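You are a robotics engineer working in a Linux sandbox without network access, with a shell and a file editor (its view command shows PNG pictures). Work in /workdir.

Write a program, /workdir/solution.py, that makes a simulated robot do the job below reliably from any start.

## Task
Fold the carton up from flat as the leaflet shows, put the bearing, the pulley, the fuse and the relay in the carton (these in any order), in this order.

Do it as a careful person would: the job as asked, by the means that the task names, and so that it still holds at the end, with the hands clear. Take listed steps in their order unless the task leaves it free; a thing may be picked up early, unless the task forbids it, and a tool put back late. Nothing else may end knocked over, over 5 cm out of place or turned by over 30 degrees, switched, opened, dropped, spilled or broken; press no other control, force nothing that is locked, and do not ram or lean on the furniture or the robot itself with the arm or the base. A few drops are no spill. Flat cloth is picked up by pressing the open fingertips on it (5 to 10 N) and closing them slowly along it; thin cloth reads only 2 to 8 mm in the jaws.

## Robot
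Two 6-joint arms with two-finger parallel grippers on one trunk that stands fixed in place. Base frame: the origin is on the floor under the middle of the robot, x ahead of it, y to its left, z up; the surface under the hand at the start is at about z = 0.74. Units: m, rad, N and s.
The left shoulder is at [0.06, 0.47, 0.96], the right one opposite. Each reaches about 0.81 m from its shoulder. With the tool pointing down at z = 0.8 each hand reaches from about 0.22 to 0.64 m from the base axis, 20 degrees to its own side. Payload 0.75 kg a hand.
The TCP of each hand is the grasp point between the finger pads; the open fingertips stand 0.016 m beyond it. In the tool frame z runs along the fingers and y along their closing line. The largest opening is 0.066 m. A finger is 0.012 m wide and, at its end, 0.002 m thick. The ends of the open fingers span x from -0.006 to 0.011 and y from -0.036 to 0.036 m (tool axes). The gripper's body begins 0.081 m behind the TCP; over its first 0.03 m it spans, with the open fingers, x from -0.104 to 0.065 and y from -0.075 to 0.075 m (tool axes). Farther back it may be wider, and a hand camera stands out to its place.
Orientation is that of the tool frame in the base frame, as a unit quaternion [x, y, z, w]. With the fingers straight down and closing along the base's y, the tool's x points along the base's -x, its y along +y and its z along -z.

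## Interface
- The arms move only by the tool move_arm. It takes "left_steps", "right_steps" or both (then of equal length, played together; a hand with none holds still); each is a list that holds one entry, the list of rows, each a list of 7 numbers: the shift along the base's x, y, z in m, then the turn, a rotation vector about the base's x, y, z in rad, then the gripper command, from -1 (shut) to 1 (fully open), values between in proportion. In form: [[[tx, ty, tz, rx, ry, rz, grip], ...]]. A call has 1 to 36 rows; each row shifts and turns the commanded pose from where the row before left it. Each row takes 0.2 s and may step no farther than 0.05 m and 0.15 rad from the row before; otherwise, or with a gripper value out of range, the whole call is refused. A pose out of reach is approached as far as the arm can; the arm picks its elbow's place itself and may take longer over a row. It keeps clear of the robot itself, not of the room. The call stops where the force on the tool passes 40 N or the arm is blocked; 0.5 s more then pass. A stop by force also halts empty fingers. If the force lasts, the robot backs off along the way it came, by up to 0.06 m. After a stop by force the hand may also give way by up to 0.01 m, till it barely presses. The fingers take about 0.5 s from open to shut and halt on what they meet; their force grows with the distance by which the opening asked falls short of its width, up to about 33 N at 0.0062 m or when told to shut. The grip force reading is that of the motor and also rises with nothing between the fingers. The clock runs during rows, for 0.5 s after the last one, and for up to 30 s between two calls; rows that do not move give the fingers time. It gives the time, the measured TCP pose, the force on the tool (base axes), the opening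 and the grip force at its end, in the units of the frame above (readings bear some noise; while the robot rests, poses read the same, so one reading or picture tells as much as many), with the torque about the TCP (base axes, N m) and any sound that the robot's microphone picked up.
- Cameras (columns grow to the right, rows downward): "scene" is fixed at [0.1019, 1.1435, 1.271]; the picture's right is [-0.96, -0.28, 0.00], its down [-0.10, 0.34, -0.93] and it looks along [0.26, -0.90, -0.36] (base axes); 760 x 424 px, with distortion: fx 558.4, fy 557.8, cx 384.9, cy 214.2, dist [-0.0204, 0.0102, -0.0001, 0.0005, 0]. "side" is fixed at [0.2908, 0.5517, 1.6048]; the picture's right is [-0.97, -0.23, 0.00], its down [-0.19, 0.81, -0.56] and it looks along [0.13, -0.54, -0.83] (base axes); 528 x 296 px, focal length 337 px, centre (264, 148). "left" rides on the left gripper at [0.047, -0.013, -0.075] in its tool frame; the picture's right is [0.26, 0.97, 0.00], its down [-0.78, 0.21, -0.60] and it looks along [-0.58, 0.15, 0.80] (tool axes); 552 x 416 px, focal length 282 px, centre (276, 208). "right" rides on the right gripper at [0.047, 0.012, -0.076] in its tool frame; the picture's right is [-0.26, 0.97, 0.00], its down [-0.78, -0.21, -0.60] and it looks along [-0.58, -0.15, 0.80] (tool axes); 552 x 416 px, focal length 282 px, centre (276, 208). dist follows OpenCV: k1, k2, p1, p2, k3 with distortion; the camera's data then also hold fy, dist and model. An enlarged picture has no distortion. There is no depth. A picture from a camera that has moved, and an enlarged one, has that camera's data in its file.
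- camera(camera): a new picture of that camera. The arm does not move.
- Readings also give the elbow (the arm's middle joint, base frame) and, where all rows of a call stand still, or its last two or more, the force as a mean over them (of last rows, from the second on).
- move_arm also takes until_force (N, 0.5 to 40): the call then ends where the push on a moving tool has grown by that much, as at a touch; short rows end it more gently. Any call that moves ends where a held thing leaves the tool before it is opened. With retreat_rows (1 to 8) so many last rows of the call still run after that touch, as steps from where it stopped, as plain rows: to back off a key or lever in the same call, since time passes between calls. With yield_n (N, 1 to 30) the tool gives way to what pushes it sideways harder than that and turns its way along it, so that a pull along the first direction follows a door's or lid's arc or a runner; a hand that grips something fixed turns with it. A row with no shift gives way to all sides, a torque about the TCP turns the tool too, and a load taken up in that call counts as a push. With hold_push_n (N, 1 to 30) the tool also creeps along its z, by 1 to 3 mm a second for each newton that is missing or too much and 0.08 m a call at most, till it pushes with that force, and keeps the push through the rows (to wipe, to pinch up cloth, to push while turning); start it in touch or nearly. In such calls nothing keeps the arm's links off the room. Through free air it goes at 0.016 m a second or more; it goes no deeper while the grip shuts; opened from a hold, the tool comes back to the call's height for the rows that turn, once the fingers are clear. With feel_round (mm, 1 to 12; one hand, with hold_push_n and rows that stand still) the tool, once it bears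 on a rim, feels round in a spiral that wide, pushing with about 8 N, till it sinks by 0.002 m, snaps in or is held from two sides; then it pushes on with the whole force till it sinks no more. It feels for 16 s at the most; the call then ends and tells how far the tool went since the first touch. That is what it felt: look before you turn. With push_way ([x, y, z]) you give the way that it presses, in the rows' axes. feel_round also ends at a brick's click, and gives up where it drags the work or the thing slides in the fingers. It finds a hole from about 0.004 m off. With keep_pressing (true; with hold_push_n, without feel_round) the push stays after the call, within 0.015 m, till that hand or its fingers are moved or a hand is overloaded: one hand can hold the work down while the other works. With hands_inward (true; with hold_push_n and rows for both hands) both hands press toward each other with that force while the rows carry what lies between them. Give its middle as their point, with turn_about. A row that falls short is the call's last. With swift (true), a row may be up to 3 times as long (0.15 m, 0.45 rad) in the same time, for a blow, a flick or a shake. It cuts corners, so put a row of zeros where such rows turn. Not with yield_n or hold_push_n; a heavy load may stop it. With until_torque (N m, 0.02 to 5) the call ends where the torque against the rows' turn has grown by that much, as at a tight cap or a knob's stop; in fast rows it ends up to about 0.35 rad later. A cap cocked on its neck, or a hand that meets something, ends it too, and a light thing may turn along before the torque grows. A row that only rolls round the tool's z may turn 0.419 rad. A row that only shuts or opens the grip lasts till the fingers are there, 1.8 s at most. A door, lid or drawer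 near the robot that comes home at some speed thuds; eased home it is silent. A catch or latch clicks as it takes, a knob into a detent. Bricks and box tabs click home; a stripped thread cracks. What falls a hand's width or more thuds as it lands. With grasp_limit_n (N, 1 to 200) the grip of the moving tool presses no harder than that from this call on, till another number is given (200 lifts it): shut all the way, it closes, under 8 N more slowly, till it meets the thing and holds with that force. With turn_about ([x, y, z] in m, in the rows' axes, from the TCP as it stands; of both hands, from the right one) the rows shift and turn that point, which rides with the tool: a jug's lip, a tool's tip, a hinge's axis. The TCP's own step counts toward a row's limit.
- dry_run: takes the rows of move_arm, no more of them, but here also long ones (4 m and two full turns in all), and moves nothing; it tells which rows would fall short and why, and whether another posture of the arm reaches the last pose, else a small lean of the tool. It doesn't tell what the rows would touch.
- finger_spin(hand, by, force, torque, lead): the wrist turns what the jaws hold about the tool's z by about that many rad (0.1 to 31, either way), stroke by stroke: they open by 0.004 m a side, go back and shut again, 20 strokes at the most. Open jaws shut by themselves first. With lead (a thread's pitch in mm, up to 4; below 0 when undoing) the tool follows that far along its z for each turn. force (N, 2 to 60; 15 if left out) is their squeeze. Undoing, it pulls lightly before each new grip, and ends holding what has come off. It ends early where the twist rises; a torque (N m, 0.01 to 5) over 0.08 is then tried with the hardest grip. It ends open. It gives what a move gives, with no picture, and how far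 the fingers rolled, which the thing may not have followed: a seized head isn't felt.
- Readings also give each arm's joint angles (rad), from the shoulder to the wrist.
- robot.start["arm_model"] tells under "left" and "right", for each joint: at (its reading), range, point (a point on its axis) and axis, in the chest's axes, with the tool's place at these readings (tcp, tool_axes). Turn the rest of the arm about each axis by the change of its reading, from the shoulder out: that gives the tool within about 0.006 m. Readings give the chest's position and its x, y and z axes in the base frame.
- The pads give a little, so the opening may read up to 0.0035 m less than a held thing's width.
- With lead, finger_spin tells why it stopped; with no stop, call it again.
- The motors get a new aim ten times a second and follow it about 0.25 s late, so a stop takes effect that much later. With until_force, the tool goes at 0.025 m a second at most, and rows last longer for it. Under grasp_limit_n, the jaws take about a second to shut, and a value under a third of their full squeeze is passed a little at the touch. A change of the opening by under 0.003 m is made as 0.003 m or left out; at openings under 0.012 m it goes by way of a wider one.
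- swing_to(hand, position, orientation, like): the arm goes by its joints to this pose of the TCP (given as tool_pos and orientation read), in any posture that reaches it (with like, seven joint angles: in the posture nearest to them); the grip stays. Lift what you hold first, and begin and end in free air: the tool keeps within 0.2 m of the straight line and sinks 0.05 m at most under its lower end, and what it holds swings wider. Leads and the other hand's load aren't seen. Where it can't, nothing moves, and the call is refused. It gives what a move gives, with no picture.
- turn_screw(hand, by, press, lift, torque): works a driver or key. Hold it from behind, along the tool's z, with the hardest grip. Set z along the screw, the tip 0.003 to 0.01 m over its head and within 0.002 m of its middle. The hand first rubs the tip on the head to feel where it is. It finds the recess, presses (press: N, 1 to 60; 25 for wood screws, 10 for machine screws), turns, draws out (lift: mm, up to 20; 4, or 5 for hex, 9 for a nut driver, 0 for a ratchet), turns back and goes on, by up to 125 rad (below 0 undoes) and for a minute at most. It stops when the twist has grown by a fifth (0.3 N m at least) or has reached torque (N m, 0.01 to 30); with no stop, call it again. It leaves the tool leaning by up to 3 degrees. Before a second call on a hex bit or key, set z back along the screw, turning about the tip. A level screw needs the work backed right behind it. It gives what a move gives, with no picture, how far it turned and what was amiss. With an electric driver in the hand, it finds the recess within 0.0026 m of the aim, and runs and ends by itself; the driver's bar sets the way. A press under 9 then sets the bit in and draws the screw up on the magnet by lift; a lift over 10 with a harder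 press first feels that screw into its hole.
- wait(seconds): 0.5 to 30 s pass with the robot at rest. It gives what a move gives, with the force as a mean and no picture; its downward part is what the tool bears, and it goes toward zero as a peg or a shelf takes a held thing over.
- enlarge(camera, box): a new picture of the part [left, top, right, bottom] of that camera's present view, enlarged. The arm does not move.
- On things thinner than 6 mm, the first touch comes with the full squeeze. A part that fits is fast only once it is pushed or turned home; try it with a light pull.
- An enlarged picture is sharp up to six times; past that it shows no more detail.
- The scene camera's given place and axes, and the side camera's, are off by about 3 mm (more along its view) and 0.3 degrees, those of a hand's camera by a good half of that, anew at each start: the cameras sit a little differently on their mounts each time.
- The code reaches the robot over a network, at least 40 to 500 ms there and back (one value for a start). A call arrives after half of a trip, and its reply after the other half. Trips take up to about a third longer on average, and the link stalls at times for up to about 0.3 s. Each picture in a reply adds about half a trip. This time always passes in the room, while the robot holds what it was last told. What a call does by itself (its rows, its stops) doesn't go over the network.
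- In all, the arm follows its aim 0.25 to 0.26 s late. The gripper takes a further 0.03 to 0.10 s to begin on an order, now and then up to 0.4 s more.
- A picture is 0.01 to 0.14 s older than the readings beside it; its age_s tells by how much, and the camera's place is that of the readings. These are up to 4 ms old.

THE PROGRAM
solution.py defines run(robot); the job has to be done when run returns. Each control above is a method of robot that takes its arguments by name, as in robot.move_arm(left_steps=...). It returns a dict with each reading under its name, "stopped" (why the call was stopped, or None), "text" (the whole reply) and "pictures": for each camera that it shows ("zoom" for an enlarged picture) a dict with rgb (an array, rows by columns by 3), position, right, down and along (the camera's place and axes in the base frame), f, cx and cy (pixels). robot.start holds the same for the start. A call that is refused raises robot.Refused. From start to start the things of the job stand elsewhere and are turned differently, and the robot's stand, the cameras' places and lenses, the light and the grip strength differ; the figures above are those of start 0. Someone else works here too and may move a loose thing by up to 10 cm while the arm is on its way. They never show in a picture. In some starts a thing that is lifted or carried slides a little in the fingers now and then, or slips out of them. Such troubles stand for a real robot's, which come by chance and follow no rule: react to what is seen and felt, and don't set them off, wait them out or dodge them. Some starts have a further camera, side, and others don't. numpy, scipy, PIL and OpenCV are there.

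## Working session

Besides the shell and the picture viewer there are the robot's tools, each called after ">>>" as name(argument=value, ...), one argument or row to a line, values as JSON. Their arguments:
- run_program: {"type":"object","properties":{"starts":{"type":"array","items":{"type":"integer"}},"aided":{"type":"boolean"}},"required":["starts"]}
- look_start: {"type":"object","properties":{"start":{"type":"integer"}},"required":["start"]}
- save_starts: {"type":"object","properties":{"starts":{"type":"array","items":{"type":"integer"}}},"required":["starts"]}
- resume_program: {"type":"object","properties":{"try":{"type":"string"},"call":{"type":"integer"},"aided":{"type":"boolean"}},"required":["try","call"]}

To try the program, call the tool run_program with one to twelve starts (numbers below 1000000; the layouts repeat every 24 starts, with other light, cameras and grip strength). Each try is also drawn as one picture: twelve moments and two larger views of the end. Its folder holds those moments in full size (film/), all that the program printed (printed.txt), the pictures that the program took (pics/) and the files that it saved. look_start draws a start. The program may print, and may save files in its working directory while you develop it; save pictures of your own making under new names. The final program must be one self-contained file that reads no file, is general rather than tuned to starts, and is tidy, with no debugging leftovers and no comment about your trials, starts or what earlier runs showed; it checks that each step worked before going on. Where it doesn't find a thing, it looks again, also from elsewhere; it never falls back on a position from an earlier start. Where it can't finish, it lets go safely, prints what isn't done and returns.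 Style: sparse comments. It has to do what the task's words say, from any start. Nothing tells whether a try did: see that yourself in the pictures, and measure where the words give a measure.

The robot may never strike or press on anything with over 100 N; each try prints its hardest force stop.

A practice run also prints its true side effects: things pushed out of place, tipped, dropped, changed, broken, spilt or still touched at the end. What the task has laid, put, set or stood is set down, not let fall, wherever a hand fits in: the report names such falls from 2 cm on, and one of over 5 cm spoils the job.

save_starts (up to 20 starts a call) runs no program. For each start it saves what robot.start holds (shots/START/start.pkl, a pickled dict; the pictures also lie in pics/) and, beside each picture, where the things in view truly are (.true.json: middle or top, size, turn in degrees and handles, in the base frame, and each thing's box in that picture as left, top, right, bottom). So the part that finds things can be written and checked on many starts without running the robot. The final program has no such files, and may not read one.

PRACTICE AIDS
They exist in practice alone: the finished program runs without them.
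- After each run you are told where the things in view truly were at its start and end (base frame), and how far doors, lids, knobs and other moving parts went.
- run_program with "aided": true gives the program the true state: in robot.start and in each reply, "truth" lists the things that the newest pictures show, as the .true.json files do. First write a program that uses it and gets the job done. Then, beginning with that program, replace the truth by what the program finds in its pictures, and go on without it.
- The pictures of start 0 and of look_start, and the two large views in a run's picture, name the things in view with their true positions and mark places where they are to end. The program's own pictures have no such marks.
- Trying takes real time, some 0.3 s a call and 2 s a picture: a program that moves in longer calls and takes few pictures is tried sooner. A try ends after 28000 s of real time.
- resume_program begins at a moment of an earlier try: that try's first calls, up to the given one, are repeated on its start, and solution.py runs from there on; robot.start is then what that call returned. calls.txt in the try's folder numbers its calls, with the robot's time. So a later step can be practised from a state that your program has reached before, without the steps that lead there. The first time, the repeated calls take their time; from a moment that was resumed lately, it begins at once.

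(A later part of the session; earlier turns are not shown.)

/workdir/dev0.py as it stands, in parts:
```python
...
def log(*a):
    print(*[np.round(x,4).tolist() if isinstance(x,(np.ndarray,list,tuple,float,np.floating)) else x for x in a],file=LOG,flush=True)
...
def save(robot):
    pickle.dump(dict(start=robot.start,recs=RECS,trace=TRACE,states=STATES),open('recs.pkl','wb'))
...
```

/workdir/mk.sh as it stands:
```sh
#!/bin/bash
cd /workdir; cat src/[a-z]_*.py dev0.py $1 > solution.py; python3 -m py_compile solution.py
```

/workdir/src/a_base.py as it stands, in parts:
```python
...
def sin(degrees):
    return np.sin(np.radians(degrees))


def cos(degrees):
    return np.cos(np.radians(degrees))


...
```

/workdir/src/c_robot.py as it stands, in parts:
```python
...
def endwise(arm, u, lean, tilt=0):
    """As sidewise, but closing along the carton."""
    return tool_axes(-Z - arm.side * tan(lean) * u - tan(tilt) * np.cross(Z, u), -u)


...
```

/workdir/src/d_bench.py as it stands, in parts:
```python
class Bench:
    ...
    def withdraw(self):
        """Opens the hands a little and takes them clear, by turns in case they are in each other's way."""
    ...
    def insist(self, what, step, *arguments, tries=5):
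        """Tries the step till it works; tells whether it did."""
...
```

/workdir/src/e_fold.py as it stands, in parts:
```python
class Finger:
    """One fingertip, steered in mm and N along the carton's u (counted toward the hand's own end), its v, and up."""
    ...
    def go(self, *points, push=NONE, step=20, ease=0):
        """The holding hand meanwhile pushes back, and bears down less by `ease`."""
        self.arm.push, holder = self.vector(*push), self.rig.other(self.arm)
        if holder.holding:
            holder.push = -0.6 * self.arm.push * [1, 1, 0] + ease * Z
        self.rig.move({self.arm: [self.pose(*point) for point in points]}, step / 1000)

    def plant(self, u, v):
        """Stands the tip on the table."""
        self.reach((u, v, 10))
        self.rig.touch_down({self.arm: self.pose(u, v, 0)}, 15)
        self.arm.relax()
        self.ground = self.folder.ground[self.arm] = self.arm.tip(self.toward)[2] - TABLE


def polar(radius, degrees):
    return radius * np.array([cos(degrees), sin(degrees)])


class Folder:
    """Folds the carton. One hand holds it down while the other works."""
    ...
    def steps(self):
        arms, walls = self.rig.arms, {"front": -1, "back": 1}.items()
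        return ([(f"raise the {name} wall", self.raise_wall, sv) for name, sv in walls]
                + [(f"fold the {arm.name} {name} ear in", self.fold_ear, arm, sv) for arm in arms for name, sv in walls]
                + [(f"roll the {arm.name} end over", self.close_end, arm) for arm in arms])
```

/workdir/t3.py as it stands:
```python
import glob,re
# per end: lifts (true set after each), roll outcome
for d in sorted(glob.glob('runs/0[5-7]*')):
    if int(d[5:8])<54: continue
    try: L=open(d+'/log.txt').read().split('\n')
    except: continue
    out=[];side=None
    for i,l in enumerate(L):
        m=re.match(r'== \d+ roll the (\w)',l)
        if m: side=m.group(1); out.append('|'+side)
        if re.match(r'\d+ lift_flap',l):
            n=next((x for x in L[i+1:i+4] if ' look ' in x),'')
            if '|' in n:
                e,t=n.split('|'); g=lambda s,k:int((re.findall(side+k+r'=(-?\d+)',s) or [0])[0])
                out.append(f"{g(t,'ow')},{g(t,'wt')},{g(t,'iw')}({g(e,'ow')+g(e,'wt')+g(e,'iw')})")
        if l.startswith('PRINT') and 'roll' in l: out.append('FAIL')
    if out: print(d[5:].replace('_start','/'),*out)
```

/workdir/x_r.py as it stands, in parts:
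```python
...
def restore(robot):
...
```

>>> run_program(
  starts=[175,131,127,179],
  aided=true,
)

```text
start 175: the program ran to its end; ended at 772 s after 463 calls; force stops 0; side effects: none; picture: runs/080_start175/film.png
truly, at the start (base frame, m): carton middle [0.424, -0.059, 0.741], turned 86.0 degrees; bearing middle [0.265, 0.394, 0.75], turned -20.0 degrees; carton inside top [0.42, -0.058, 0.743], turned 86.0 degrees; pulley middle [0.443, 0.343, 0.755], turned -75.0 degrees; fuse middle [0.557, -0.304, 0.754], turned -150.0 degrees; relay middle [0.277, -0.263, 0.756], turned -42.0 degrees; carton right back ear middle [0.331, 0.098, 0.741], turned to 0.0 degrees (shut 90.0, open 0.0); carton left back ear middle [0.309, -0.2, 0.741], turned to 0.0 degrees (shut 90.0, open 0.0); carton back wall middle [0.319, -0.051, 0.741], turned to 0.0 degrees (shut 90.0, open 0.0); carton right wall top middle [0.438, 0.121, 0.741], turned to 0.0 degrees (shut 90.0, open 0.0); carton right inner wall middle [0.44, 0.152, 0.741], turned to 0.0 degrees (shut 90.0, open 0.0); carton right outer wall middle [0.435, 0.088, 0.741], turned to 0.0 degrees (shut 90.0, open 0.0); carton left outer wall middle [0.413, -0.206, 0.741], turned to 0.0 degrees (shut 90.0, open 0.0); carton left wall top middle [0.411, -0.238, 0.741], turned to 0.0 degrees (shut 90.0, open 0.0); carton left inner wall middle [0.409, -0.27, 0.741], turned to 0.0 degrees (shut 90.0, open 0.0); carton left front ear middle [0.517, -0.215, 0.741], turned to 0.0 degrees (shut 90.0, open 0.0)
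truly, at the end (base frame, m): carton middle [0.392, -0.006, 0.741], turned 92.0 degrees; bearing middle [0.358, 0.052, 0.753], turned 2.0 degrees; carton inside top [0.388, -0.006, 0.743], turned 92.0 degrees; pulley middle [0.424, 0.052, 0.758], turned -67.0 degrees; fuse middle [0.387, -0.066, 0.757], turned -178.0 degrees; relay middle [0.395, -0.007, 0.759], turned 2.0 degrees; carton right wall top middle [0.389, 0.109, 0.799], turned to 92.0 degrees (shut 90.0, open 0.0); carton left wall top middle [0.395, -0.121, 0.799], turned to 92.2 degrees (shut 90.0, open 0.0); carton right outer wall middle [0.389, 0.113, 0.771], turned to 89.5 degrees (shut 90.0, open 0.0); carton left outer wall middle [0.395, -0.124, 0.771], turned to 89.5 degrees (shut 90.0, open 0.0); carton right inner wall middle [0.389, 0.105, 0.771], turned to 87.3 degrees (shut 90.0, open 0.0); carton right front ear middle [0.431, 0.11, 0.77], turned to 89.6 degrees (shut 90.0, open 0.0); carton left inner wall middle [0.395, -0.117, 0.771], turned to 87.1 degrees (shut 90.0, open 0.0); carton right back ear middle [0.347, 0.108, 0.77], turned to 89.6 degrees (shut 90.0, open 0.0); carton left back ear middle [0.353, -0.122, 0.77], turned to 89.6 degrees (shut 90.0, open 0.0); carton left front ear middle [0.437, -0.12, 0.77], turned to 89.6 degrees (shut 90.0, open 0.0)
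truly, parts that move: carton right back ear turns from 90 (shut) to 0 (open) degrees: 0 at the start, -70.5 to 92.6 on the way, 89.6 at the end; carton left back ear turns from 90 (shut) to 0 (open) degrees: 0 at the start, -70.5 to 90 on the way, 89.6 at the end; carton back wall turns from 90 (shut) to 0 (open) degrees: 0 at the start, 0 to 159.1 on the way, 89.3 at the end; carton right wall top turns from 90 (shut) to 0 (open) degrees: 0 at the start, 0 to 98 on the way, 92 at the end; carton right inner wall turns from 90 (shut) to 0 (open) degrees: 0 at the start, -0.2 to 110.7 on the way, 87.3 at the end; carton right outer wall turns from 90 (shut) to 0 (open) degrees: 0 at the start, -0.1 to 90.5 on the way, 89.5 at the end; carton left outer wall turns from 90 (shut) to 0 (open) degrees: 0 at the start, -2.2 to 90.4 on the way, 89.5 at the end; carton left wall top turns from 90 (shut) to 0 (open) degrees: 0 at the start, 0 to 98.7 on the way, 92.2 at the end
The carton is folded and holds all four parts.

start 131: the program ran to its end; ended at 709 s after 419 calls; force stops 0; side effects: none; picture: runs/080_start131/film.png
truly, at the start (base frame, m): carton middle [0.491, -0.047, 0.741], turned 97.0 degrees; bearing middle [0.455, 0.407, 0.75], turned 85.0 degrees; carton inside top [0.487, -0.047, 0.743], turned 97.0 degrees; pulley middle [0.501, 0.31, 0.755], turned 110.0 degrees; fuse middle [0.485, -0.372, 0.754], turned 13.0 degrees; relay middle [0.371, -0.32, 0.756], turned -169.0 degrees; carton back wall middle [0.386, -0.06, 0.741], turned to 0.0 degrees (shut 90.0, open 0.0); carton left back ear middle [0.405, -0.208, 0.741], turned to 0.0 degrees (shut 90.0, open 0.0); carton left outer wall middle [0.509, -0.193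, 0.741], turned to 0.0 degrees (shut 90.0, open 0.0); carton left wall top middle [0.513, -0.226, 0.741], turned to 0.0 degrees (shut 90.0, open 0.0); carton left inner wall middle [0.516, -0.257, 0.741], turned to 0.0 degrees (shut 90.0, open 0.0); carton right back ear middle [0.37, 0.089, 0.741], turned to 0.0 degrees (shut 90.0, open 0.0); carton right outer wall middle [0.474, 0.099, 0.741], turned to 0.0 degrees (shut 90.0, open 0.0); carton front wall middle [0.596, -0.034, 0.741], turned to 0.0 degrees (shut 90.0, open 0.0); carton left front ear middle [0.612, -0.183, 0.741], turned to 0.0 degrees (shut 90.0, open 0.0); carton right wall top middle [0.47, 0.132, 0.741], turned to 0.0 degrees (shut 90.0, open 0.0)
truly, at the end (base frame, m): carton middle [0.392, 0.001, 0.741], turned 94.0 degrees; bearing middle [0.352, 0.056, 0.753], turned 98.0 degrees; carton inside top [0.388, 0.001, 0.743], turned 94.0 degrees; pulley middle [0.417, 0.057, 0.758], turned 122.0 degrees; fuse middle [0.385, -0.061, 0.757], turned 4.0 degrees; relay middle [0.378, -0.004, 0.759], turned -178.0 degrees; carton left wall top middle [0.399, -0.114, 0.799], turned to 91.8 degrees (shut 90.0, open 0.0); carton right wall top middle [0.385, 0.116, 0.799], turned to 92.7 degrees (shut 90.0, open 0.0); carton left outer wall middle [0.399, -0.117, 0.771], turned to 89.5 degrees (shut 90.0, open 0.0); carton right outer wall middle [0.384, 0.119, 0.771], turned to 89.5 degrees (shut 90.0, open 0.0); carton left inner wall middle [0.398, -0.11, 0.771], turned to 87.5 degrees (shut 90.0, open 0.0); carton left back ear middle [0.357, -0.117, 0.77], turned to 89.6 degrees (shut 90.0, open 0.0); carton right inner wall middle [0.385, 0.112, 0.771], turned to 86.6 degrees (shut 90.0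, open 0.0); carton right front ear middle [0.427, 0.118, 0.77], turned to 89.6 degrees (shut 90.0, open 0.0); carton left front ear middle [0.441, -0.111, 0.77], turned to 89.6 degrees (shut 90.0, open 0.0); carton right back ear middle [0.342, 0.113, 0.77], turned to 89.6 degrees (shut 90.0, open 0.0)
truly, parts that move: carton back wall turns from 90 (shut) to 0 (open) degrees: 0 at the start, 0 to 160.1 on the way, 89.3 at the end; carton left back ear turns from 90 (shut) to 0 (open) degrees: 0 at the start, -74.1 to 90 on the way, 89.6 at the end; carton left outer wall turns from 90 (shut) to 0 (open) degrees: 0 at the start, -2.3 to 90.4 on the way, 89.5 at the end; carton left wall top turns from 90 (shut) to 0 (open) degrees: 0 at the start, 0 to 98.8 on the way, 91.8 at the end; carton left inner wall turns from 90 (shut) to 0 (open) degrees: 0 at the start, 0 to 109.8 on the way, 87.5 at the end; carton right back ear turns from 90 (shut) to 0 (open) degrees: 0 at the start, -74.1 to 91.6 on the way, 89.6 at the end; carton right outer wall turns from 90 (shut) to 0 (open) degrees: 0 at the start, -0.2 to 90.5 on the way, 89.5 at the end; carton front wall turns from 90 (shut) to 0 (open) degrees: 0 at the start, 0 to 159 on the way, 89.3 at the end
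The carton is folded and holds all four parts.

start 127: the program ran to its end; ended at 810 s after 454 calls; force stops 0; side effects: none; picture: runs/080_start127/film.png
truly, at the start (base frame, m): carton middle [0.424, -0.058, 0.741], turned 86.0 degrees; bearing middle [0.265, 0.394, 0.75], turned -20.0 degrees; carton inside top [0.42, -0.058, 0.743], turned 86.0 degrees; pulley middle [0.443, 0.343, 0.755], turned -75.0 degrees; fuse middle [0.557, -0.303, 0.754], turned -150.0 degrees; relay middle [0.277, -0.263, 0.756], turned -42.0 degrees; carton right inner wall middle [0.44, 0.153, 0.741], turned to 0.0 degrees (shut 90.0, open 0.0); carton right wall top middle [0.437, 0.121, 0.741], turned to 0.0 degrees (shut 90.0, open 0.0); carton right back ear middle [0.331, 0.098, 0.741], turned to 0.0 degrees (shut 90.0, open 0.0); carton right outer wall middle [0.435, 0.089, 0.741], turned to 0.0 degrees (shut 90.0, open 0.0); carton right front ear middle [0.539, 0.083, 0.741], turned to 0.0 degrees (shut 90.0, open 0.0); carton back wall middle [0.319, -0.051, 0.741], turned to 0.0 degrees (shut 90.0, open 0.0); carton left back ear middle [0.309, -0.2, 0.741], turned to 0.0 degrees (shut 90.0, open 0.0); carton left outer wall middle [0.414, -0.206, 0.741], turned to 0.0 degrees (shut 90.0, open 0.0); carton front wall middle [0.53, -0.066, 0.741], turned to 0.0 degrees (shut 90.0, open 0.0); carton left wall top middle [0.411, -0.238, 0.741], turned to 0.0 degrees (shut 90.0, open 0.0)
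truly, at the end (base frame, m): carton middle [0.397, 0.0, 0.741], turned 91.0 degrees; bearing middle [0.364, 0.058, 0.753], turned 1.0 degrees; carton inside top [0.393, 0.0, 0.743], turned 91.0 degrees; pulley middle [0.427, 0.057, 0.758], turned -67.0 degrees; fuse middle [0.394, -0.062, 0.757], turned -180.0 degrees; relay middle [0.402, -0.006, 0.759], turned 0.0 degrees; carton right wall top middle [0.396, 0.115, 0.799], turned to 91.6 degrees (shut 90.0, open 0.0); carton left wall top middle [0.398, -0.115, 0.799], turned to 93.3 degrees (shut 90.0, open 0.0); carton right outer wall middle [0.396, 0.119, 0.771], turned to 89.5 degrees (shut 90.0, open 0.0); carton left outer wall middle [0.398, -0.119, 0.771], turned to 89.5 degrees (shut 90.0, open 0.0); carton right inner wall middle [0.396, 0.111, 0.771], turned to 87.6 degrees (shut 90.0, open 0.0); carton right front ear middle [0.438, 0.116, 0.77], turned to 89.6 degrees (shut 90.0, open 0.0); carton left inner wall middle [0.398, -0.111, 0.771], turned to 86.0 degrees (shut 90.0, open 0.0); carton right back ear middle [0.354, 0.115, 0.77], turned to 89.6 degrees (shut 90.0, open 0.0); carton left back ear middle [0.356, -0.116, 0.77], turned to 89.6 degrees (shut 90.0, open 0.0); carton left front ear middle [0.441, -0.115, 0.77], turned to 89.6 degrees (shut 90.0, open 0.0)
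truly, parts that move: carton right inner wall turns from 90 (shut) to 0 (open) degrees: 0 at the start, -0.1 to 111.7 on the way, 87.6 at the end; carton right wall top turns from 90 (shut) to 0 (open) degrees: 0 at the start, 0 to 98 on the way, 91.6 at the end; carton right back ear turns from 90 (shut) to 0 (open) degrees: 0 at the start, -75 to 90 on the way, 89.6 at the end; carton right outer wall turns from 90 (shut) to 0 (open) degrees: 0 at the start, -0.1 to 90.5 on the way, 89.5 at the end; carton right front ear turns from 90 (shut) to 0 (open) degrees: 0 at the start, -66.8 to 90 on the way, 89.6 at the end; carton back wall turns from 90 (shut) to 0 (open) degrees: 0 at the start, 0 to 160.3 on the way, 89.4 at the end; carton left back ear turns from 90 (shut) to 0 (open) degrees: 0 at the start, -75 to 90 on the way, 89.6 at the end; carton left outer wall turns from 90 (shut) to 0 (open) degrees: 0 at the start, -2.3 to 90.5 on the way, 89.5 at the end
The carton is folded and holds all four parts.

start 179: the program ran to its end; ended at 757 s after 427 calls; force stops 0; side effects: none; picture: runs/080_start179/film.png
truly, at the start (base frame, m): carton middle [0.491, -0.047, 0.741], turned 97.0 degrees; bearing middle [0.455, 0.407, 0.75], turned 85.0 degrees; carton inside top [0.487, -0.048, 0.743], turned 97.0 degrees; pulley middle [0.501, 0.31, 0.755], turned 110.0 degrees; fuse middle [0.485, -0.372, 0.754], turned 13.0 degrees; relay middle [0.371, -0.32, 0.756], turned -169.0 degrees; carton right back ear middle [0.37, 0.089, 0.741], turned to 0.0 degrees (shut 90.0, open 0.0); carton right wall top middle [0.47, 0.131, 0.741], turned to 0.0 degrees (shut 90.0, open 0.0); carton right inner wall middle [0.466, 0.163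, 0.741], turned to 0.0 degrees (shut 90.0, open 0.0); carton left back ear middle [0.405, -0.208, 0.741], turned to 0.0 degrees (shut 90.0, open 0.0); carton right outer wall middle [0.474, 0.099, 0.741], turned to 0.0 degrees (shut 90.0, open 0.0); carton back wall middle [0.386, -0.06, 0.741], turned to 0.0 degrees (shut 90.0, open 0.0); carton left outer wall middle [0.509, -0.194, 0.741], turned to 0.0 degrees (shut 90.0, open 0.0); carton left wall top middle [0.512, -0.226, 0.741], turned to 0.0 degrees (shut 90.0, open 0.0); carton left inner wall middle [0.516, -0.257, 0.741], turned to 0.0 degrees (shut 90.0, open 0.0); carton right front ear middle [0.577, 0.114, 0.741], turned to 0.0 degrees (shut 90.0, open 0.0)
truly, at the end (base frame, m): carton middle [0.402, 0.0, 0.741], turned 93.0 degrees; bearing middle [0.363, 0.057, 0.753], turned 98.0 degrees; carton inside top [0.398, 0.0, 0.743], turned 93.0 degrees; pulley middle [0.431, 0.058, 0.758], turned 119.0 degrees; fuse middle [0.398, -0.061, 0.757], turned 1.0 degrees; relay middle [0.389, -0.005, 0.759], turned -178.0 degrees; carton right wall top middle [0.397, 0.115, 0.799], turned to 92.7 degrees (shut 90.0, open 0.0); carton left wall top middle [0.408, -0.115, 0.799], turned to 92.3 degrees (shut 90.0, open 0.0); carton right outer wall middle [0.397, 0.118, 0.771], turned to 89.5 degrees (shut 90.0, open 0.0); carton left outer wall middle [0.408, -0.118, 0.771], turned to 89.5 degrees (shut 90.0, open 0.0); carton right inner wall middle [0.397, 0.111, 0.771], turned to 86.6 degrees (shut 90.0, open 0.0); carton left inner wall middle [0.408, -0.111, 0.771], turned to 87.0 degrees (shut 90.0, open 0.0); carton left back ear middle [0.366, -0.117, 0.77], turned to 89.6 degrees (shut 90.0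, open 0.0); carton right front ear middle [0.439, 0.117, 0.77], turned to 89.6 degrees (shut 90.0, open 0.0); carton right back ear middle [0.355, 0.113, 0.77], turned to 89.6 degrees (shut 90.0, open 0.0); carton left front ear middle [0.45, -0.113, 0.77], turned to 89.6 degrees (shut 90.0, open 0.0)
truly, parts that move: carton right back ear turns from 90 (shut) to 0 (open) degrees: 0 at the start, -74.1 to 91.8 on the way, 89.6 at the end; carton right wall top turns from 90 (shut) to 0 (open) degrees: 0 at the start, 0 to 99 on the way, 92.7 at the end; carton right inner wall turns from 90 (shut) to 0 (open) degrees: 0 at the start, -0.2 to 109.7 on the way, 86.6 at the end; carton left back ear turns from 90 (shut) to 0 (open) degrees: 0 at the start, -74.1 to 90 on the way, 89.6 at the end; carton right outer wall turns from 90 (shut) to 0 (open) degrees: 0 at the start, -0.2 to 90.6 on the way, 89.5 at the end; carton back wall turns from 90 (shut) to 0 (open) degrees: 0 at the start, 0 to 160.1 on the way, 89.3 at the end; carton left outer wall turns from 90 (shut) to 0 (open) degrees: 0 at the start, -2.2 to 90.5 on the way, 89.5 at the end; carton left wall top turns from 90 (shut) to 0 (open) degrees: 0 at the start, 0 to 98.4 on the way, 92.3 at the end
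The carton is folded and holds all four parts.
```

```bash
cd /workdir; python3 t3.py | tail -4; for d in runs/080*; do grep -h -A1 "^    \[100, 0, 86\]" $d/log.txt | grep -v "^--" | sed 's/ [lr][bf]e=[0-9]*//g; s/ [fb]w=[0-9]*//g' | cut -c5-90 | paste - - ; done; cat > y8.py <<'E'
def run(robot):
    b,k=restore(robot); VERBOSE[0]=2; F=Folder(b)
    def weak(s,arm):
        finger = Finger(s, arm, endwise(arm, s.carton.u, 14), 66, (1, 0))
        def edge(angle):
            outer = min(angle / 3, 6); out, up = polar(61, outer) + polar(59, outer + angle); return 118 + out, 0, up
        finger.plant(244, 0); finger.go(*[edge(0)] * 2, push=(-10, 0, -2))
        for angles, force in ((2, 5, 8, 12, 16), 11.5), ((20, 24, 28), 13):
            finger.go(*map(edge,angles), push=(-force * cos(angles[1] + 3), 0, -force * sin(angles[1] + 3)), step=5)
        finger.go((258, 0, 38)); log('weak lift',angles_())
    angles_=lambda:globals()['angles'](True)
    Folder.lift_flap=weak
    rep=Folder.repeat
    def repeat(s,action,arm,doubt,done,complaint):
        if 'slips' in complaint:
            if s.carton['outer',arm.side]<15: action()
            return
        rep(s,action,arm,doubt,done,complaint)
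    Folder.repeat=repeat
    try:
        for st in F.steps()[-2:]: b.insist(*st,tries=2)
        b.withdraw()
    finally: save(robot)
E
grep "^== .* roll the left" runs/080_start175/log.txt
```

```text
065/131 |l 0,27,0(29) |r 3,12,0(14)
065/133 |l 0,26,3(27) |r 0,14,0(14)
078/175 |l 0,3,0(5) 4,8,0(17) FAIL |r 0,10,0(19) FAIL
078/179 |l 0,27,0(26) |r 0,13,0(11)
[100, 0, 86] at [100, 1, 87] w66 [-7, 5, 4] 13 liw=5 low=88 lwt=36	[79, 0, 70] at [79, 3, 72] w54 [-5, 5, 5] 12 liw=12 low=90 lwt=61
[100, 0, 86] at [100, 0, 88] w65 [-6, -5, 4] 12 row=89 rwt=34	[79, 0, 70] at [78, 2, 74] w54 [-6, -5, 5] 12 riw=10 row=90 rwt=61
[100, 0, 86] at [102, 1, 87] w66 [-6, 5, 3] 14 liw=5 low=87 lwt=35	[79, 0, 70] at [81, 3, 72] w54 [-5, 6, 4] 14 liw=12 low=90 lwt=62
[100, 0, 86] at [101, 1, 86] w66 [-7, -7, 3] 13 riw=6 row=90 rwt=26	[79, 0, 70] at [80, 4, 74] w55 [1, -3, -3] 14 riw=10 rwt=60
[100, 0, 86] at [99, 1, 87] w66 [-7, 5, 3] 13 liw=5 low=88 lwt=35	[79, 0, 70] at [79, 3, 72] w54 [-5, 7, 6] 14 liw=12 low=90 lwt=60
[100, 0, 86] at [101, 1, 87] w66 [-6, -7, 3] 8 riw=6 row=90 rwt=24	[79, 0, 70] at [81, 4, 75] w54 [0, -3, -2] 12 riw=10 rwt=56
[100, 0, 86] at [98, 2, 88] w66 [-5, 6, 4] 14 liw=5 low=88 lwt=35	[79, 0, 70] at [79, 3, 72] w54 [-5, 6, 6] 14 liw=13 low=91 lwt=62
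[100, 0, 86] at [102, 1, 87] w66 [-7, -8, 3] 11 riw=7 row=90 rwt=24	[79, 0, 70] at [81, 4, 73] w54 [-6, -7, 6] 10 riw=12 rwt=59
== 266 roll the left end over
```

```bash
cd /workdir; python3 mkr.py 080_start175 266 y8.py
```

```text
runs/080_start175
263 432.8 s move_arm
264 436.0 s move_arm
265 436.1 s camera
266 436.2 s camera
267 441.4 s move_arm
268 442.6 s move_arm
269 443.4 s move_arm
```

>>> resume_program(
  try="080_start175",
  call=266,
  aided=true,
)

```text
start 175: the program ran to its end; ended at 782 s after 174 calls; force stops 0; side effects: none; picture: runs/081_start175/film.png
truly, at the start (base frame, m): carton middle [0.424, -0.059, 0.741], turned 86.0 degrees; bearing middle [0.265, 0.394, 0.75], turned -20.0 degrees; carton inside top [0.42, -0.058, 0.743], turned 86.0 degrees; pulley middle [0.443, 0.343, 0.755], turned -75.0 degrees; fuse middle [0.557, -0.304, 0.754], turned -150.0 degrees; relay middle [0.277, -0.263, 0.756], turned -42.0 degrees; carton right back ear middle [0.331, 0.098, 0.741], turned to 0.0 degrees (shut 90.0, open 0.0); carton left back ear middle [0.309, -0.2, 0.741], turned to 0.0 degrees (shut 90.0, open 0.0); carton back wall middle [0.319, -0.051, 0.741], turned to 0.0 degrees (shut 90.0, open 0.0); carton right wall top middle [0.438, 0.121, 0.741], turned to 0.0 degrees (shut 90.0, open 0.0); carton right inner wall middle [0.44, 0.152, 0.741], turned to 0.0 degrees (shut 90.0, open 0.0); carton right outer wall middle [0.435, 0.088, 0.741], turned to 0.0 degrees (shut 90.0, open 0.0); carton left outer wall middle [0.413, -0.206, 0.741], turned to 0.0 degrees (shut 90.0, open 0.0); carton left wall top middle [0.411, -0.238, 0.741], turned to 0.0 degrees (shut 90.0, open 0.0); carton left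 inner wall middle [0.409, -0.27, 0.741], turned to 0.0 degrees (shut 90.0, open 0.0); carton left front ear middle [0.517, -0.215, 0.741], turned to 0.0 degrees (shut 90.0, open 0.0)
truly, at the end (base frame, m): carton middle [0.398, -0.01, 0.741], turned 90.0 degrees; bearing middle [0.265, 0.394, 0.75], turned -20.0 degrees; carton inside top [0.394, -0.01, 0.743], turned 90.0 degrees; pulley middle [0.436, 0.422, 0.755], turned -75.0 degrees; fuse middle [0.549, -0.431, 0.754], turned -150.0 degrees; relay middle [0.307, -0.432, 0.756], turned -46.0 degrees; carton right inner wall middle [0.397, 0.202, 0.742], turned to -0.6 degrees (shut 90.0, open 0.0); carton left inner wall middle [0.399, -0.222, 0.742], turned to -0.9 degrees (shut 90.0, open 0.0); carton right wall top middle [0.398, 0.17, 0.742], turned to 0.9 degrees (shut 90.0, open 0.0); carton left wall top middle [0.399, -0.19, 0.742], turned to 1.0 degrees (shut 90.0, open 0.0); carton right back ear middle [0.348, 0.112, 0.776], turned to 77.8 degrees (shut 90.0, open 0.0); carton right outer wall middle [0.398, 0.138, 0.742], turned to 0.1 degrees (shut 90.0, open 0.0); carton left outer wall middle [0.399, -0.157, 0.742], turned to 0.1 degrees (shut 90.0, open 0.0); carton left back ear middle [0.349, -0.132, 0.776], turned to 78.1 degrees (shut 90.0, open 0.0); carton right front ear middle [0.445, 0.112, 0.774], turned to 79.1 degrees (shut 90.0, open 0.0); carton left front ear middle [0.446, -0.131, 0.774], turned to 78.6 degrees (shut 90.0, open 0.0)
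truly, parts that move: carton right back ear turns from 90 (shut) to 0 (open) degrees: 0 at the start, -70.5 to 78.5 on the way, 77.8 at the end; carton left back ear turns from 90 (shut) to 0 (open) degrees: 0 at the start, -70.5 to 78.9 on the way, 78.1 at the end; carton back wall turns from 90 (shut) to 0 (open) degrees: 0 at the start, 0 to 159.1 on the way, 77.7 at the end; carton right wall top turns from 90 (shut) to 0 (open) degrees: 0 at the start, -0.1 to 15.7 on the way, 0.9 at the end; carton right inner wall turns from 90 (shut) to 0 (open) degrees: 0 at the start, -0.7 to 14.9 on the way, -0.6 at the end; carton right outer wall turns from 90 (shut) to 0 (open) degrees: 0 at the start, -0.1 to 3 on the way, 0.1 at the end; carton left outer wall turns from 90 (shut) to 0 (open) degrees: 0 at the start, -2.2 to 5.9 on the way, 0.1 at the end; carton left wall top turns from 90 (shut) to 0 (open) degrees: 0 at the start, 0 to 17.1 on the way, 1 at the end
Trying to roll the left end over: the end wall stays down.
Trying to roll the left end over: the end wall stays down.
Trying to roll the right end over: the end wall stays down.
Trying to roll the right end over: the end wall stays down.
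```

```bash
cd /workdir; sed -i 's/((20, 24, 28), 13):/((20, 24, 28), 13), ((33, 38, 44), 12):/' y8.py; python3 mkr.py 080_start175 266 y8.py | head -1
```

```text
runs/080_start175
```

>>> resume_program(
  try="080_start175",
  call=266,
  aided=true,
)

```text
start 175: the program ran to its end; ended at 613 s after 100 calls; force stops 0; side effects: none; picture: runs/082_start175/film.png
truly, at the start (base frame, m): carton middle [0.424, -0.059, 0.741], turned 86.0 degrees; bearing middle [0.265, 0.394, 0.75], turned -20.0 degrees; carton inside top [0.42, -0.058, 0.743], turned 86.0 degrees; pulley middle [0.443, 0.343, 0.755], turned -75.0 degrees; fuse middle [0.557, -0.304, 0.754], turned -150.0 degrees; relay middle [0.277, -0.263, 0.756], turned -42.0 degrees; carton right back ear middle [0.331, 0.098, 0.741], turned to 0.0 degrees (shut 90.0, open 0.0); carton left back ear middle [0.309, -0.2, 0.741], turned to 0.0 degrees (shut 90.0, open 0.0); carton back wall middle [0.319, -0.051, 0.741], turned to 0.0 degrees (shut 90.0, open 0.0); carton right wall top middle [0.438, 0.121, 0.741], turned to 0.0 degrees (shut 90.0, open 0.0); carton right inner wall middle [0.44, 0.152, 0.741], turned to 0.0 degrees (shut 90.0, open 0.0); carton right outer wall middle [0.435, 0.088, 0.741], turned to 0.0 degrees (shut 90.0, open 0.0); carton left outer wall middle [0.413, -0.206, 0.741], turned to 0.0 degrees (shut 90.0, open 0.0); carton left wall top middle [0.411, -0.238, 0.741], turned to 0.0 degrees (shut 90.0, open 0.0); carton left inner wall middle [0.409, -0.27, 0.741], turned to 0.0 degrees (shut 90.0, open 0.0); carton left front ear middle [0.517, -0.215, 0.741], turned to 0.0 degrees (shut 90.0, open 0.0)
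truly, at the end (base frame, m): carton middle [0.393, -0.006, 0.741], turned 92.0 degrees; bearing middle [0.265, 0.394, 0.75], turned -20.0 degrees; carton inside top [0.389, -0.006, 0.743], turned 92.0 degrees; pulley middle [0.436, 0.422, 0.755], turned -75.0 degrees; fuse middle [0.549, -0.431, 0.754], turned -150.0 degrees; relay middle [0.307, -0.432, 0.756], turned -46.0 degrees; carton left wall top middle [0.397, -0.121, 0.799], turned to 92.6 degrees (shut 90.0, open 0.0); carton right wall top middle [0.389, 0.11, 0.799], turned to 91.3 degrees (shut 90.0, open 0.0); carton left outer wall middle [0.397, -0.124, 0.771], turned to 89.5 degrees (shut 90.0, open 0.0); carton right outer wall middle [0.389, 0.113, 0.771], turned to 89.5 degrees (shut 90.0, open 0.0); carton left inner wall middle [0.397, -0.117, 0.771], turned to 86.7 degrees (shut 90.0, open 0.0); carton right inner wall middle [0.389, 0.106, 0.771], turned to 88.0 degrees (shut 90.0, open 0.0); carton left back ear middle [0.355, -0.122, 0.77], turned to 89.6 degrees (shut 90.0, open 0.0); carton right front ear middle [0.431, 0.111, 0.77], turned to 89.6 degrees (shut 90.0, open 0.0); carton right back ear middle [0.347, 0.108, 0.77], turned to 89.6 degrees (shut 90.0, open 0.0); carton left front ear middle [0.439, -0.119, 0.77], turned to 89.6 degrees (shut 90.0, open 0.0)
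truly, parts that move: carton right back ear turns from 90 (shut) to 0 (open) degrees: 0 at the start, 0 to 97.9 on the way, 89.6 at the end; carton left back ear turns from 90 (shut) to 0 (open) degrees: 0 at the start, 0 to 90 on the way, 89.6 at the end; carton back wall turns from 90 (shut) to 0 (open) degrees: 0 at the start, 0 to 91.7 on the way, 89.2 at the end; carton right wall top turns from 90 (shut) to 0 (open) degrees: 0 at the start, -0.1 to 98.2 on the way, 91.3 at the end; carton right inner wall turns from 90 (shut) to 0 (open) degrees: 0 at the start, -0.2 to 111.9 on the way, 88 at the end; carton right outer wall turns from 90 (shut) to 0 (open) degrees: 0 at the start, 0 to 91.4 on the way, 89.5 at the end; carton left outer wall turns from 90 (shut) to 0 (open) degrees: 0 at the start, 0 to 90.4 on the way, 89.5 at the end; carton left wall top turns from 90 (shut) to 0 (open) degrees: 0 at the start, 0 to 98.8 on the way, 92.6 at the end
```

```bash
cd /workdir; ls src; cat src/[a-z]_*.py > solution.py; python3 -m py_compile solution.py; mkdir -p old/v83; cp src/*.py solution.py old/v83/; wc solution.py; awk 'length>120' solution.py | wc -l; grep -n "open(\|truth\|pickle\|imwrite\|\.save" solution.py
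```

```text
a_base.py
b_vision.py
c_robot.py
d_bench.py
e_fold.py
f_parts.py
g_run.py
 1398  8521 69248 solution.py
0
```

>>> run_program(
  starts=[180,181,182,183,184,185,186,187,188,189,190,191],
)

```text
start 180: the program ran to its end; ended at 777 s after 425 calls; force stops 0; side effects: none; picture: runs/083_start180/film.png
truly, at the start (base frame, m): carton middle [0.468, 0.051, 0.741], turned 79.0 degrees; bearing middle [0.398, 0.307, 0.75], turned 19.0 degrees; carton inside top [0.464, 0.051, 0.743], turned 79.0 degrees; pulley middle [0.521, 0.33, 0.755], turned 36.0 degrees; fuse middle [0.457, -0.393, 0.754], turned 30.0 degrees; relay middle [0.584, -0.355, 0.756], turned -92.0 degrees; carton left inner wall middle [0.429, -0.157, 0.741], turned to 0.0 degrees (shut 90.0, open 0.0); carton left wall top middle [0.434, -0.126, 0.741], turned to 0.0 degrees (shut 90.0, open 0.0); carton back wall middle [0.364, 0.07, 0.741], turned to 0.0 degrees (shut 90.0, open 0.0); carton left back ear middle [0.338, -0.077, 0.741], turned to 0.0 degrees (shut 90.0, open 0.0); carton right back ear middle [0.393, 0.217, 0.741], turned to 0.0 degrees (shut 90.0, open 0.0); carton left outer wall middle [0.44, -0.094, 0.741], turned to 0.0 degrees (shut 90.0, open 0.0); carton right outer wall middle [0.496, 0.196, 0.741], turned to 0.0 degrees (shut 90.0, open 0.0); carton left front ear middle [0.543, -0.116, 0.741], turned to 0.0 degrees (shut 90.0, open 0.0); carton right wall top middle [0.502, 0.227, 0.741], turned to 0.0 degrees (shut 90.0, open 0.0); carton right inner wall middle [0.508, 0.259, 0.741], turned to 0.0 degrees (shut 90.0, open 0.0)
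truly, at the end (base frame, m): carton middle [0.401, -0.004, 0.741], turned 94.0 degrees; bearing middle [0.356, 0.048, 0.753], turned 33.0 degrees; carton inside top [0.397, -0.004, 0.743], turned 94.0 degrees; pulley middle [0.423, 0.052, 0.758], turned 47.0 degrees; fuse middle [0.399, -0.06, 0.757], turned 3.0 degrees; relay middle [0.393, -0.003, 0.759], turned -178.0 degrees; carton left wall top middle [0.408, -0.119, 0.799], turned to 92.7 degrees (shut 90.0, open 0.0); carton right wall top middle [0.394, 0.111, 0.8], turned to 90.0 degrees (shut 90.0, open 0.0); carton left outer wall middle [0.408, -0.123, 0.771], turned to 89.5 degrees (shut 90.0, open 0.0); carton left inner wall middle [0.408, -0.115, 0.771], turned to 86.6 degrees (shut 90.0, open 0.0); carton left back ear middle [0.366, -0.122, 0.77], turned to 89.6 degrees (shut 90.0, open 0.0); carton right outer wall middle [0.393, 0.114, 0.771], turned to 89.5 degrees (shut 90.0, open 0.0); carton left front ear middle [0.45, -0.117, 0.77], turned to 89.6 degrees (shut 90.0, open 0.0); carton right inner wall middle [0.394, 0.107, 0.771], turned to 89.3 degrees (shut 90.0, open 0.0); carton right front ear middle [0.436, 0.113, 0.77], turned to 89.6 degrees (shut 90.0, open 0.0); carton right back ear middle [0.351, 0.108, 0.77], turned to 89.6 degrees (shut 90.0, open 0.0)
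truly, parts that move: carton left inner wall turns from 90 (shut) to 0 (open) degrees: 0 at the start, 0 to 110.6 on the way, 86.6 at the end; carton left wall top turns from 90 (shut) to 0 (open) degrees: 0 at the start, 0 to 99 on the way, 92.7 at the end; carton back wall turns from 90 (shut) to 0 (open) degrees: 0 at the start, 0 to 160 on the way, 89.3 at the end; carton left back ear turns from 90 (shut) to 0 (open) degrees: 0 at the start, -74 to 90 on the way, 89.6 at the end; carton right back ear turns from 90 (shut) to 0 (open) degrees: 0 at the start, -74 to 93.5 on the way, 89.6 at the end; carton left outer wall turns from 90 (shut) to 0 (open) degrees: 0 at the start, -3 to 90.5 on the way, 89.5 at the end; carton right outer wall turns from 90 (shut) to 0 (open) degrees: 0 at the start, -0.1 to 90.7 on the way, 89.5 at the end; carton left front ear turns from 90 (shut) to 0 (open) degrees: 0 at the start, -53.6 to 90 on the way, 89.6 at the end
The carton is folded and holds all four parts.

start 181: the program ran to its end; ended at 801 s after 412 calls; force stops 1, the hardest at 40 N; side effects: none; picture: runs/083_start181/film.png
truly, at the start (base frame, m): carton middle [0.489, 0.0, 0.741], turned -98.0 degrees; bearing middle [0.47, 0.335, 0.75], turned -13.0 degrees; carton inside top [0.493, 0.0, 0.743], turned -98.0 degrees; pulley middle [0.365, 0.371, 0.755], turned -135.0 degrees; fuse middle [0.446, -0.34, 0.754], turned 72.0 degrees; relay middle [0.439, -0.469, 0.756], turned -129.0 degrees; carton left front ear middle [0.405, 0.162, 0.741], turned to 0.0 degrees (shut 90.0, open 0.0); carton right front ear middle [0.366, -0.134, 0.741], turned to 0.0 degrees (shut 90.0, open 0.0); carton front wall middle [0.384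, 0.014, 0.741], turned to 0.0 degrees (shut 90.0, open 0.0); carton left outer wall middle [0.508, 0.146, 0.741], turned to 0.0 degrees (shut 90.0, open 0.0); carton left wall top middle [0.513, 0.178, 0.741], turned to 0.0 degrees (shut 90.0, open 0.0); carton right outer wall middle [0.469, -0.146, 0.741], turned to 0.0 degrees (shut 90.0, open 0.0); carton right wall top middle [0.465, -0.178, 0.741], turned to 0.0 degrees (shut 90.0, open 0.0); carton right inner wall middle [0.461, -0.21, 0.741], turned to 0.0 degrees (shut 90.0, open 0.0); carton left inner wall middle [0.517, 0.21, 0.741], turned to 0.0 degrees (shut 90.0, open 0.0); carton right back ear middle [0.572, -0.162, 0.741], turned to 0.0 degrees (shut 90.0, open 0.0)
truly, at the end (base frame, m): carton middle [0.395, -0.01, 0.741], turned -89.0 degrees; bearing middle [0.357, 0.045, 0.753], turned -4.0 degrees; carton inside top [0.399, -0.01, 0.743], turned -89.0 degrees; pulley middle [0.424, 0.048, 0.758], turned -115.0 degrees; fuse middle [0.395, -0.07, 0.757], turned 1.0 degrees; relay middle [0.385, -0.012, 0.759], turned -179.0 degrees; carton right wall top middle [0.396, -0.125, 0.799], turned to 92.1 degrees (shut 90.0, open 0.0); carton left wall top middle [0.394, 0.105, 0.799], turned to 91.3 degrees (shut 90.0, open 0.0); carton right outer wall middle [0.396, -0.129, 0.771], turned to 89.5 degrees (shut 90.0, open 0.0); carton left outer wall middle [0.394, 0.108, 0.771], turned to 89.5 degrees (shut 90.0, open 0.0); carton right inner wall middle [0.396, -0.122, 0.771], turned to 87.1 degrees (shut 90.0, open 0.0); carton right front ear middle [0.354, -0.126, 0.77], turned to 89.6 degrees (shut 90.0, open 0.0); carton right back ear middle [0.439, -0.125, 0.77], turned to 89.6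 degrees (shut 90.0, open 0.0); carton left inner wall middle [0.394, 0.101, 0.771], turned to 88.0 degrees (shut 90.0, open 0.0); carton left back ear middle [0.436, 0.105, 0.77], turned to 89.6 degrees (shut 90.0, open 0.0); carton left front ear middle [0.352, 0.104, 0.77], turned to 89.6 degrees (shut 90.0, open 0.0)
truly, parts that move: carton left front ear turns from 90 (shut) to 0 (open) degrees: 0 at the start, -75.2 to 90 on the way, 89.6 at the end; carton right front ear turns from 90 (shut) to 0 (open) degrees: 0 at the start, -75.2 to 90 on the way, 89.6 at the end; carton front wall turns from 90 (shut) to 0 (open) degrees: 0 at the start, 0 to 160.4 on the way, 89.3 at the end; carton left outer wall turns from 90 (shut) to 0 (open) degrees: 0 at the start, -0.3 to 90.4 on the way, 89.5 at the end; carton left wall top turns from 90 (shut) to 0 (open) degrees: 0 at the start, 0 to 99.1 on the way, 91.3 at the end; carton right outer wall turns from 90 (shut) to 0 (open) degrees: 0 at the start, -2.6 to 90.5 on the way, 89.5 at the end; carton right wall top turns from 90 (shut) to 0 (open) degrees: 0 at the start, 0 to 99 on the way, 92.1 at the end; carton right inner wall turns from 90 (shut) to 0 (open) degrees: 0 at the start, 0 to 112.2 on the way, 87.1 at the end
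Trying to raise the front wall: stopped in row 4 (right hand): the force on the tool passed its limit at 40 N (the readings are from after the stop).
The carton is folded and holds all four parts.

start 182: the program ran to its end; ended at 847 s after 431 calls; force stops 0; side effects: none; picture: runs/083_start182/film.png
truly, at the start (base frame, m): carton middle [0.358, 0.002, 0.741], turned -83.0 degrees; bearing middle [0.275, 0.403, 0.75], turned -161.0 degrees; carton inside top [0.362, 0.002, 0.743], turned -83.0 degrees; pulley middle [0.426, 0.307, 0.755], turned 19.0 degrees; fuse middle [0.378, -0.387, 0.754], turned 106.0 degrees; relay middle [0.332, -0.285, 0.756], turned -116.0 degrees; carton left front ear middle [0.238, 0.139, 0.741], turned to 0.0 degrees (shut 90.0, open 0.0); carton right front ear middle [0.272, -0.159, 0.741], turned to 0.0 degrees (shut 90.0, open 0.0); carton front wall middle [0.253, -0.01, 0.741], turned to 0.0 degrees (shut 90.0, open 0.0); carton left outer wall middle [0.341, 0.148, 0.741], turned to 0.0 degrees (shut 90.0, open 0.0); carton right outer wall middle [0.375, -0.145, 0.741], turned to 0.0 degrees (shut 90.0, open 0.0); carton left wall top middle [0.338, 0.181, 0.741], turned to 0.0 degrees (shut 90.0, open 0.0); carton right wall top middle [0.379, -0.177, 0.741], turned to 0.0 degrees (shut 90.0, open 0.0); carton left inner wall middle [0.334, 0.212, 0.741], turned to 0.0 degrees (shut 90.0, open 0.0); carton right inner wall middle [0.382, -0.209, 0.741], turned to 0.0 degrees (shut 90.0, open 0.0); carton left back ear middle [0.445, 0.162, 0.741], turned to 0.0 degrees (shut 90.0, open 0.0)
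truly, at the end (base frame, m): carton middle [0.395, 0.001, 0.741], turned -87.0 degrees; bearing middle [0.358, 0.058, 0.753], turned -141.0 degrees; carton inside top [0.399, 0.001, 0.743], turned -87.0 degrees; pulley middle [0.424, 0.058, 0.758], turned 23.0 degrees; fuse middle [0.396, -0.059, 0.757], turned -176.0 degrees; relay middle [0.388, 0.001, 0.759], turned -176.0 degrees; carton right wall top middle [0.401, -0.114, 0.799], turned to 92.9 degrees (shut 90.0, open 0.0); carton left wall top middle [0.39, 0.116, 0.799], turned to 91.8 degrees (shut 90.0, open 0.0); carton right outer wall middle [0.401, -0.117, 0.771], turned to 89.5 degrees (shut 90.0, open 0.0); carton left outer wall middle [0.39, 0.12, 0.771], turned to 89.5 degrees (shut 90.0, open 0.0); carton right inner wall middle [0.4, -0.11, 0.771], turned to 86.4 degrees (shut 90.0, open 0.0); carton right front ear middle [0.358, -0.116, 0.77], turned to 89.6 degrees (shut 90.0, open 0.0); carton left inner wall middle [0.39, 0.113, 0.771], turned to 87.5 degrees (shut 90.0, open 0.0); carton right back ear middle [0.443, -0.112, 0.77], turned to 89.6 degrees (shut 90.0, open 0.0); carton left back ear middle [0.432, 0.118, 0.77], turned to 89.6 degrees (shut 90.0, open 0.0); carton left front ear middle [0.348, 0.114, 0.77], turned to 89.6 degrees (shut 90.0, open 0.0)
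truly, parts that move: carton left front ear turns from 90 (shut) to 0 (open) degrees: 0 at the start, -75 to 90 on the way, 89.6 at the end; carton right front ear turns from 90 (shut) to 0 (open) degrees: 0 at the start, -75 to 90 on the way, 89.6 at the end; carton front wall turns from 90 (shut) to 0 (open) degrees: 0 at the start, 0 to 160.3 on the way, 89.3 at the end; carton left outer wall turns from 90 (shut) to 0 (open) degrees: 0 at the start, -0.1 to 90.5 on the way, 89.5 at the end; carton right outer wall turns from 90 (shut) to 0 (open) degrees: 0 at the start, -2.5 to 90.5 on the way, 89.5 at the end; carton left wall top turns from 90 (shut) to 0 (open) degrees: 0 at the start, 0 to 98.4 on the way, 91.8 at the end; carton right wall top turns from 90 (shut) to 0 (open) degrees: 0 at the start, 0 to 98.9 on the way, 92.9 at the end; carton left inner wall turns from 90 (shut) to 0 (open) degrees: 0 at the start, -0.1 to 112.1 on the way, 87.5 at the end
The carton is folded and holds all four parts.

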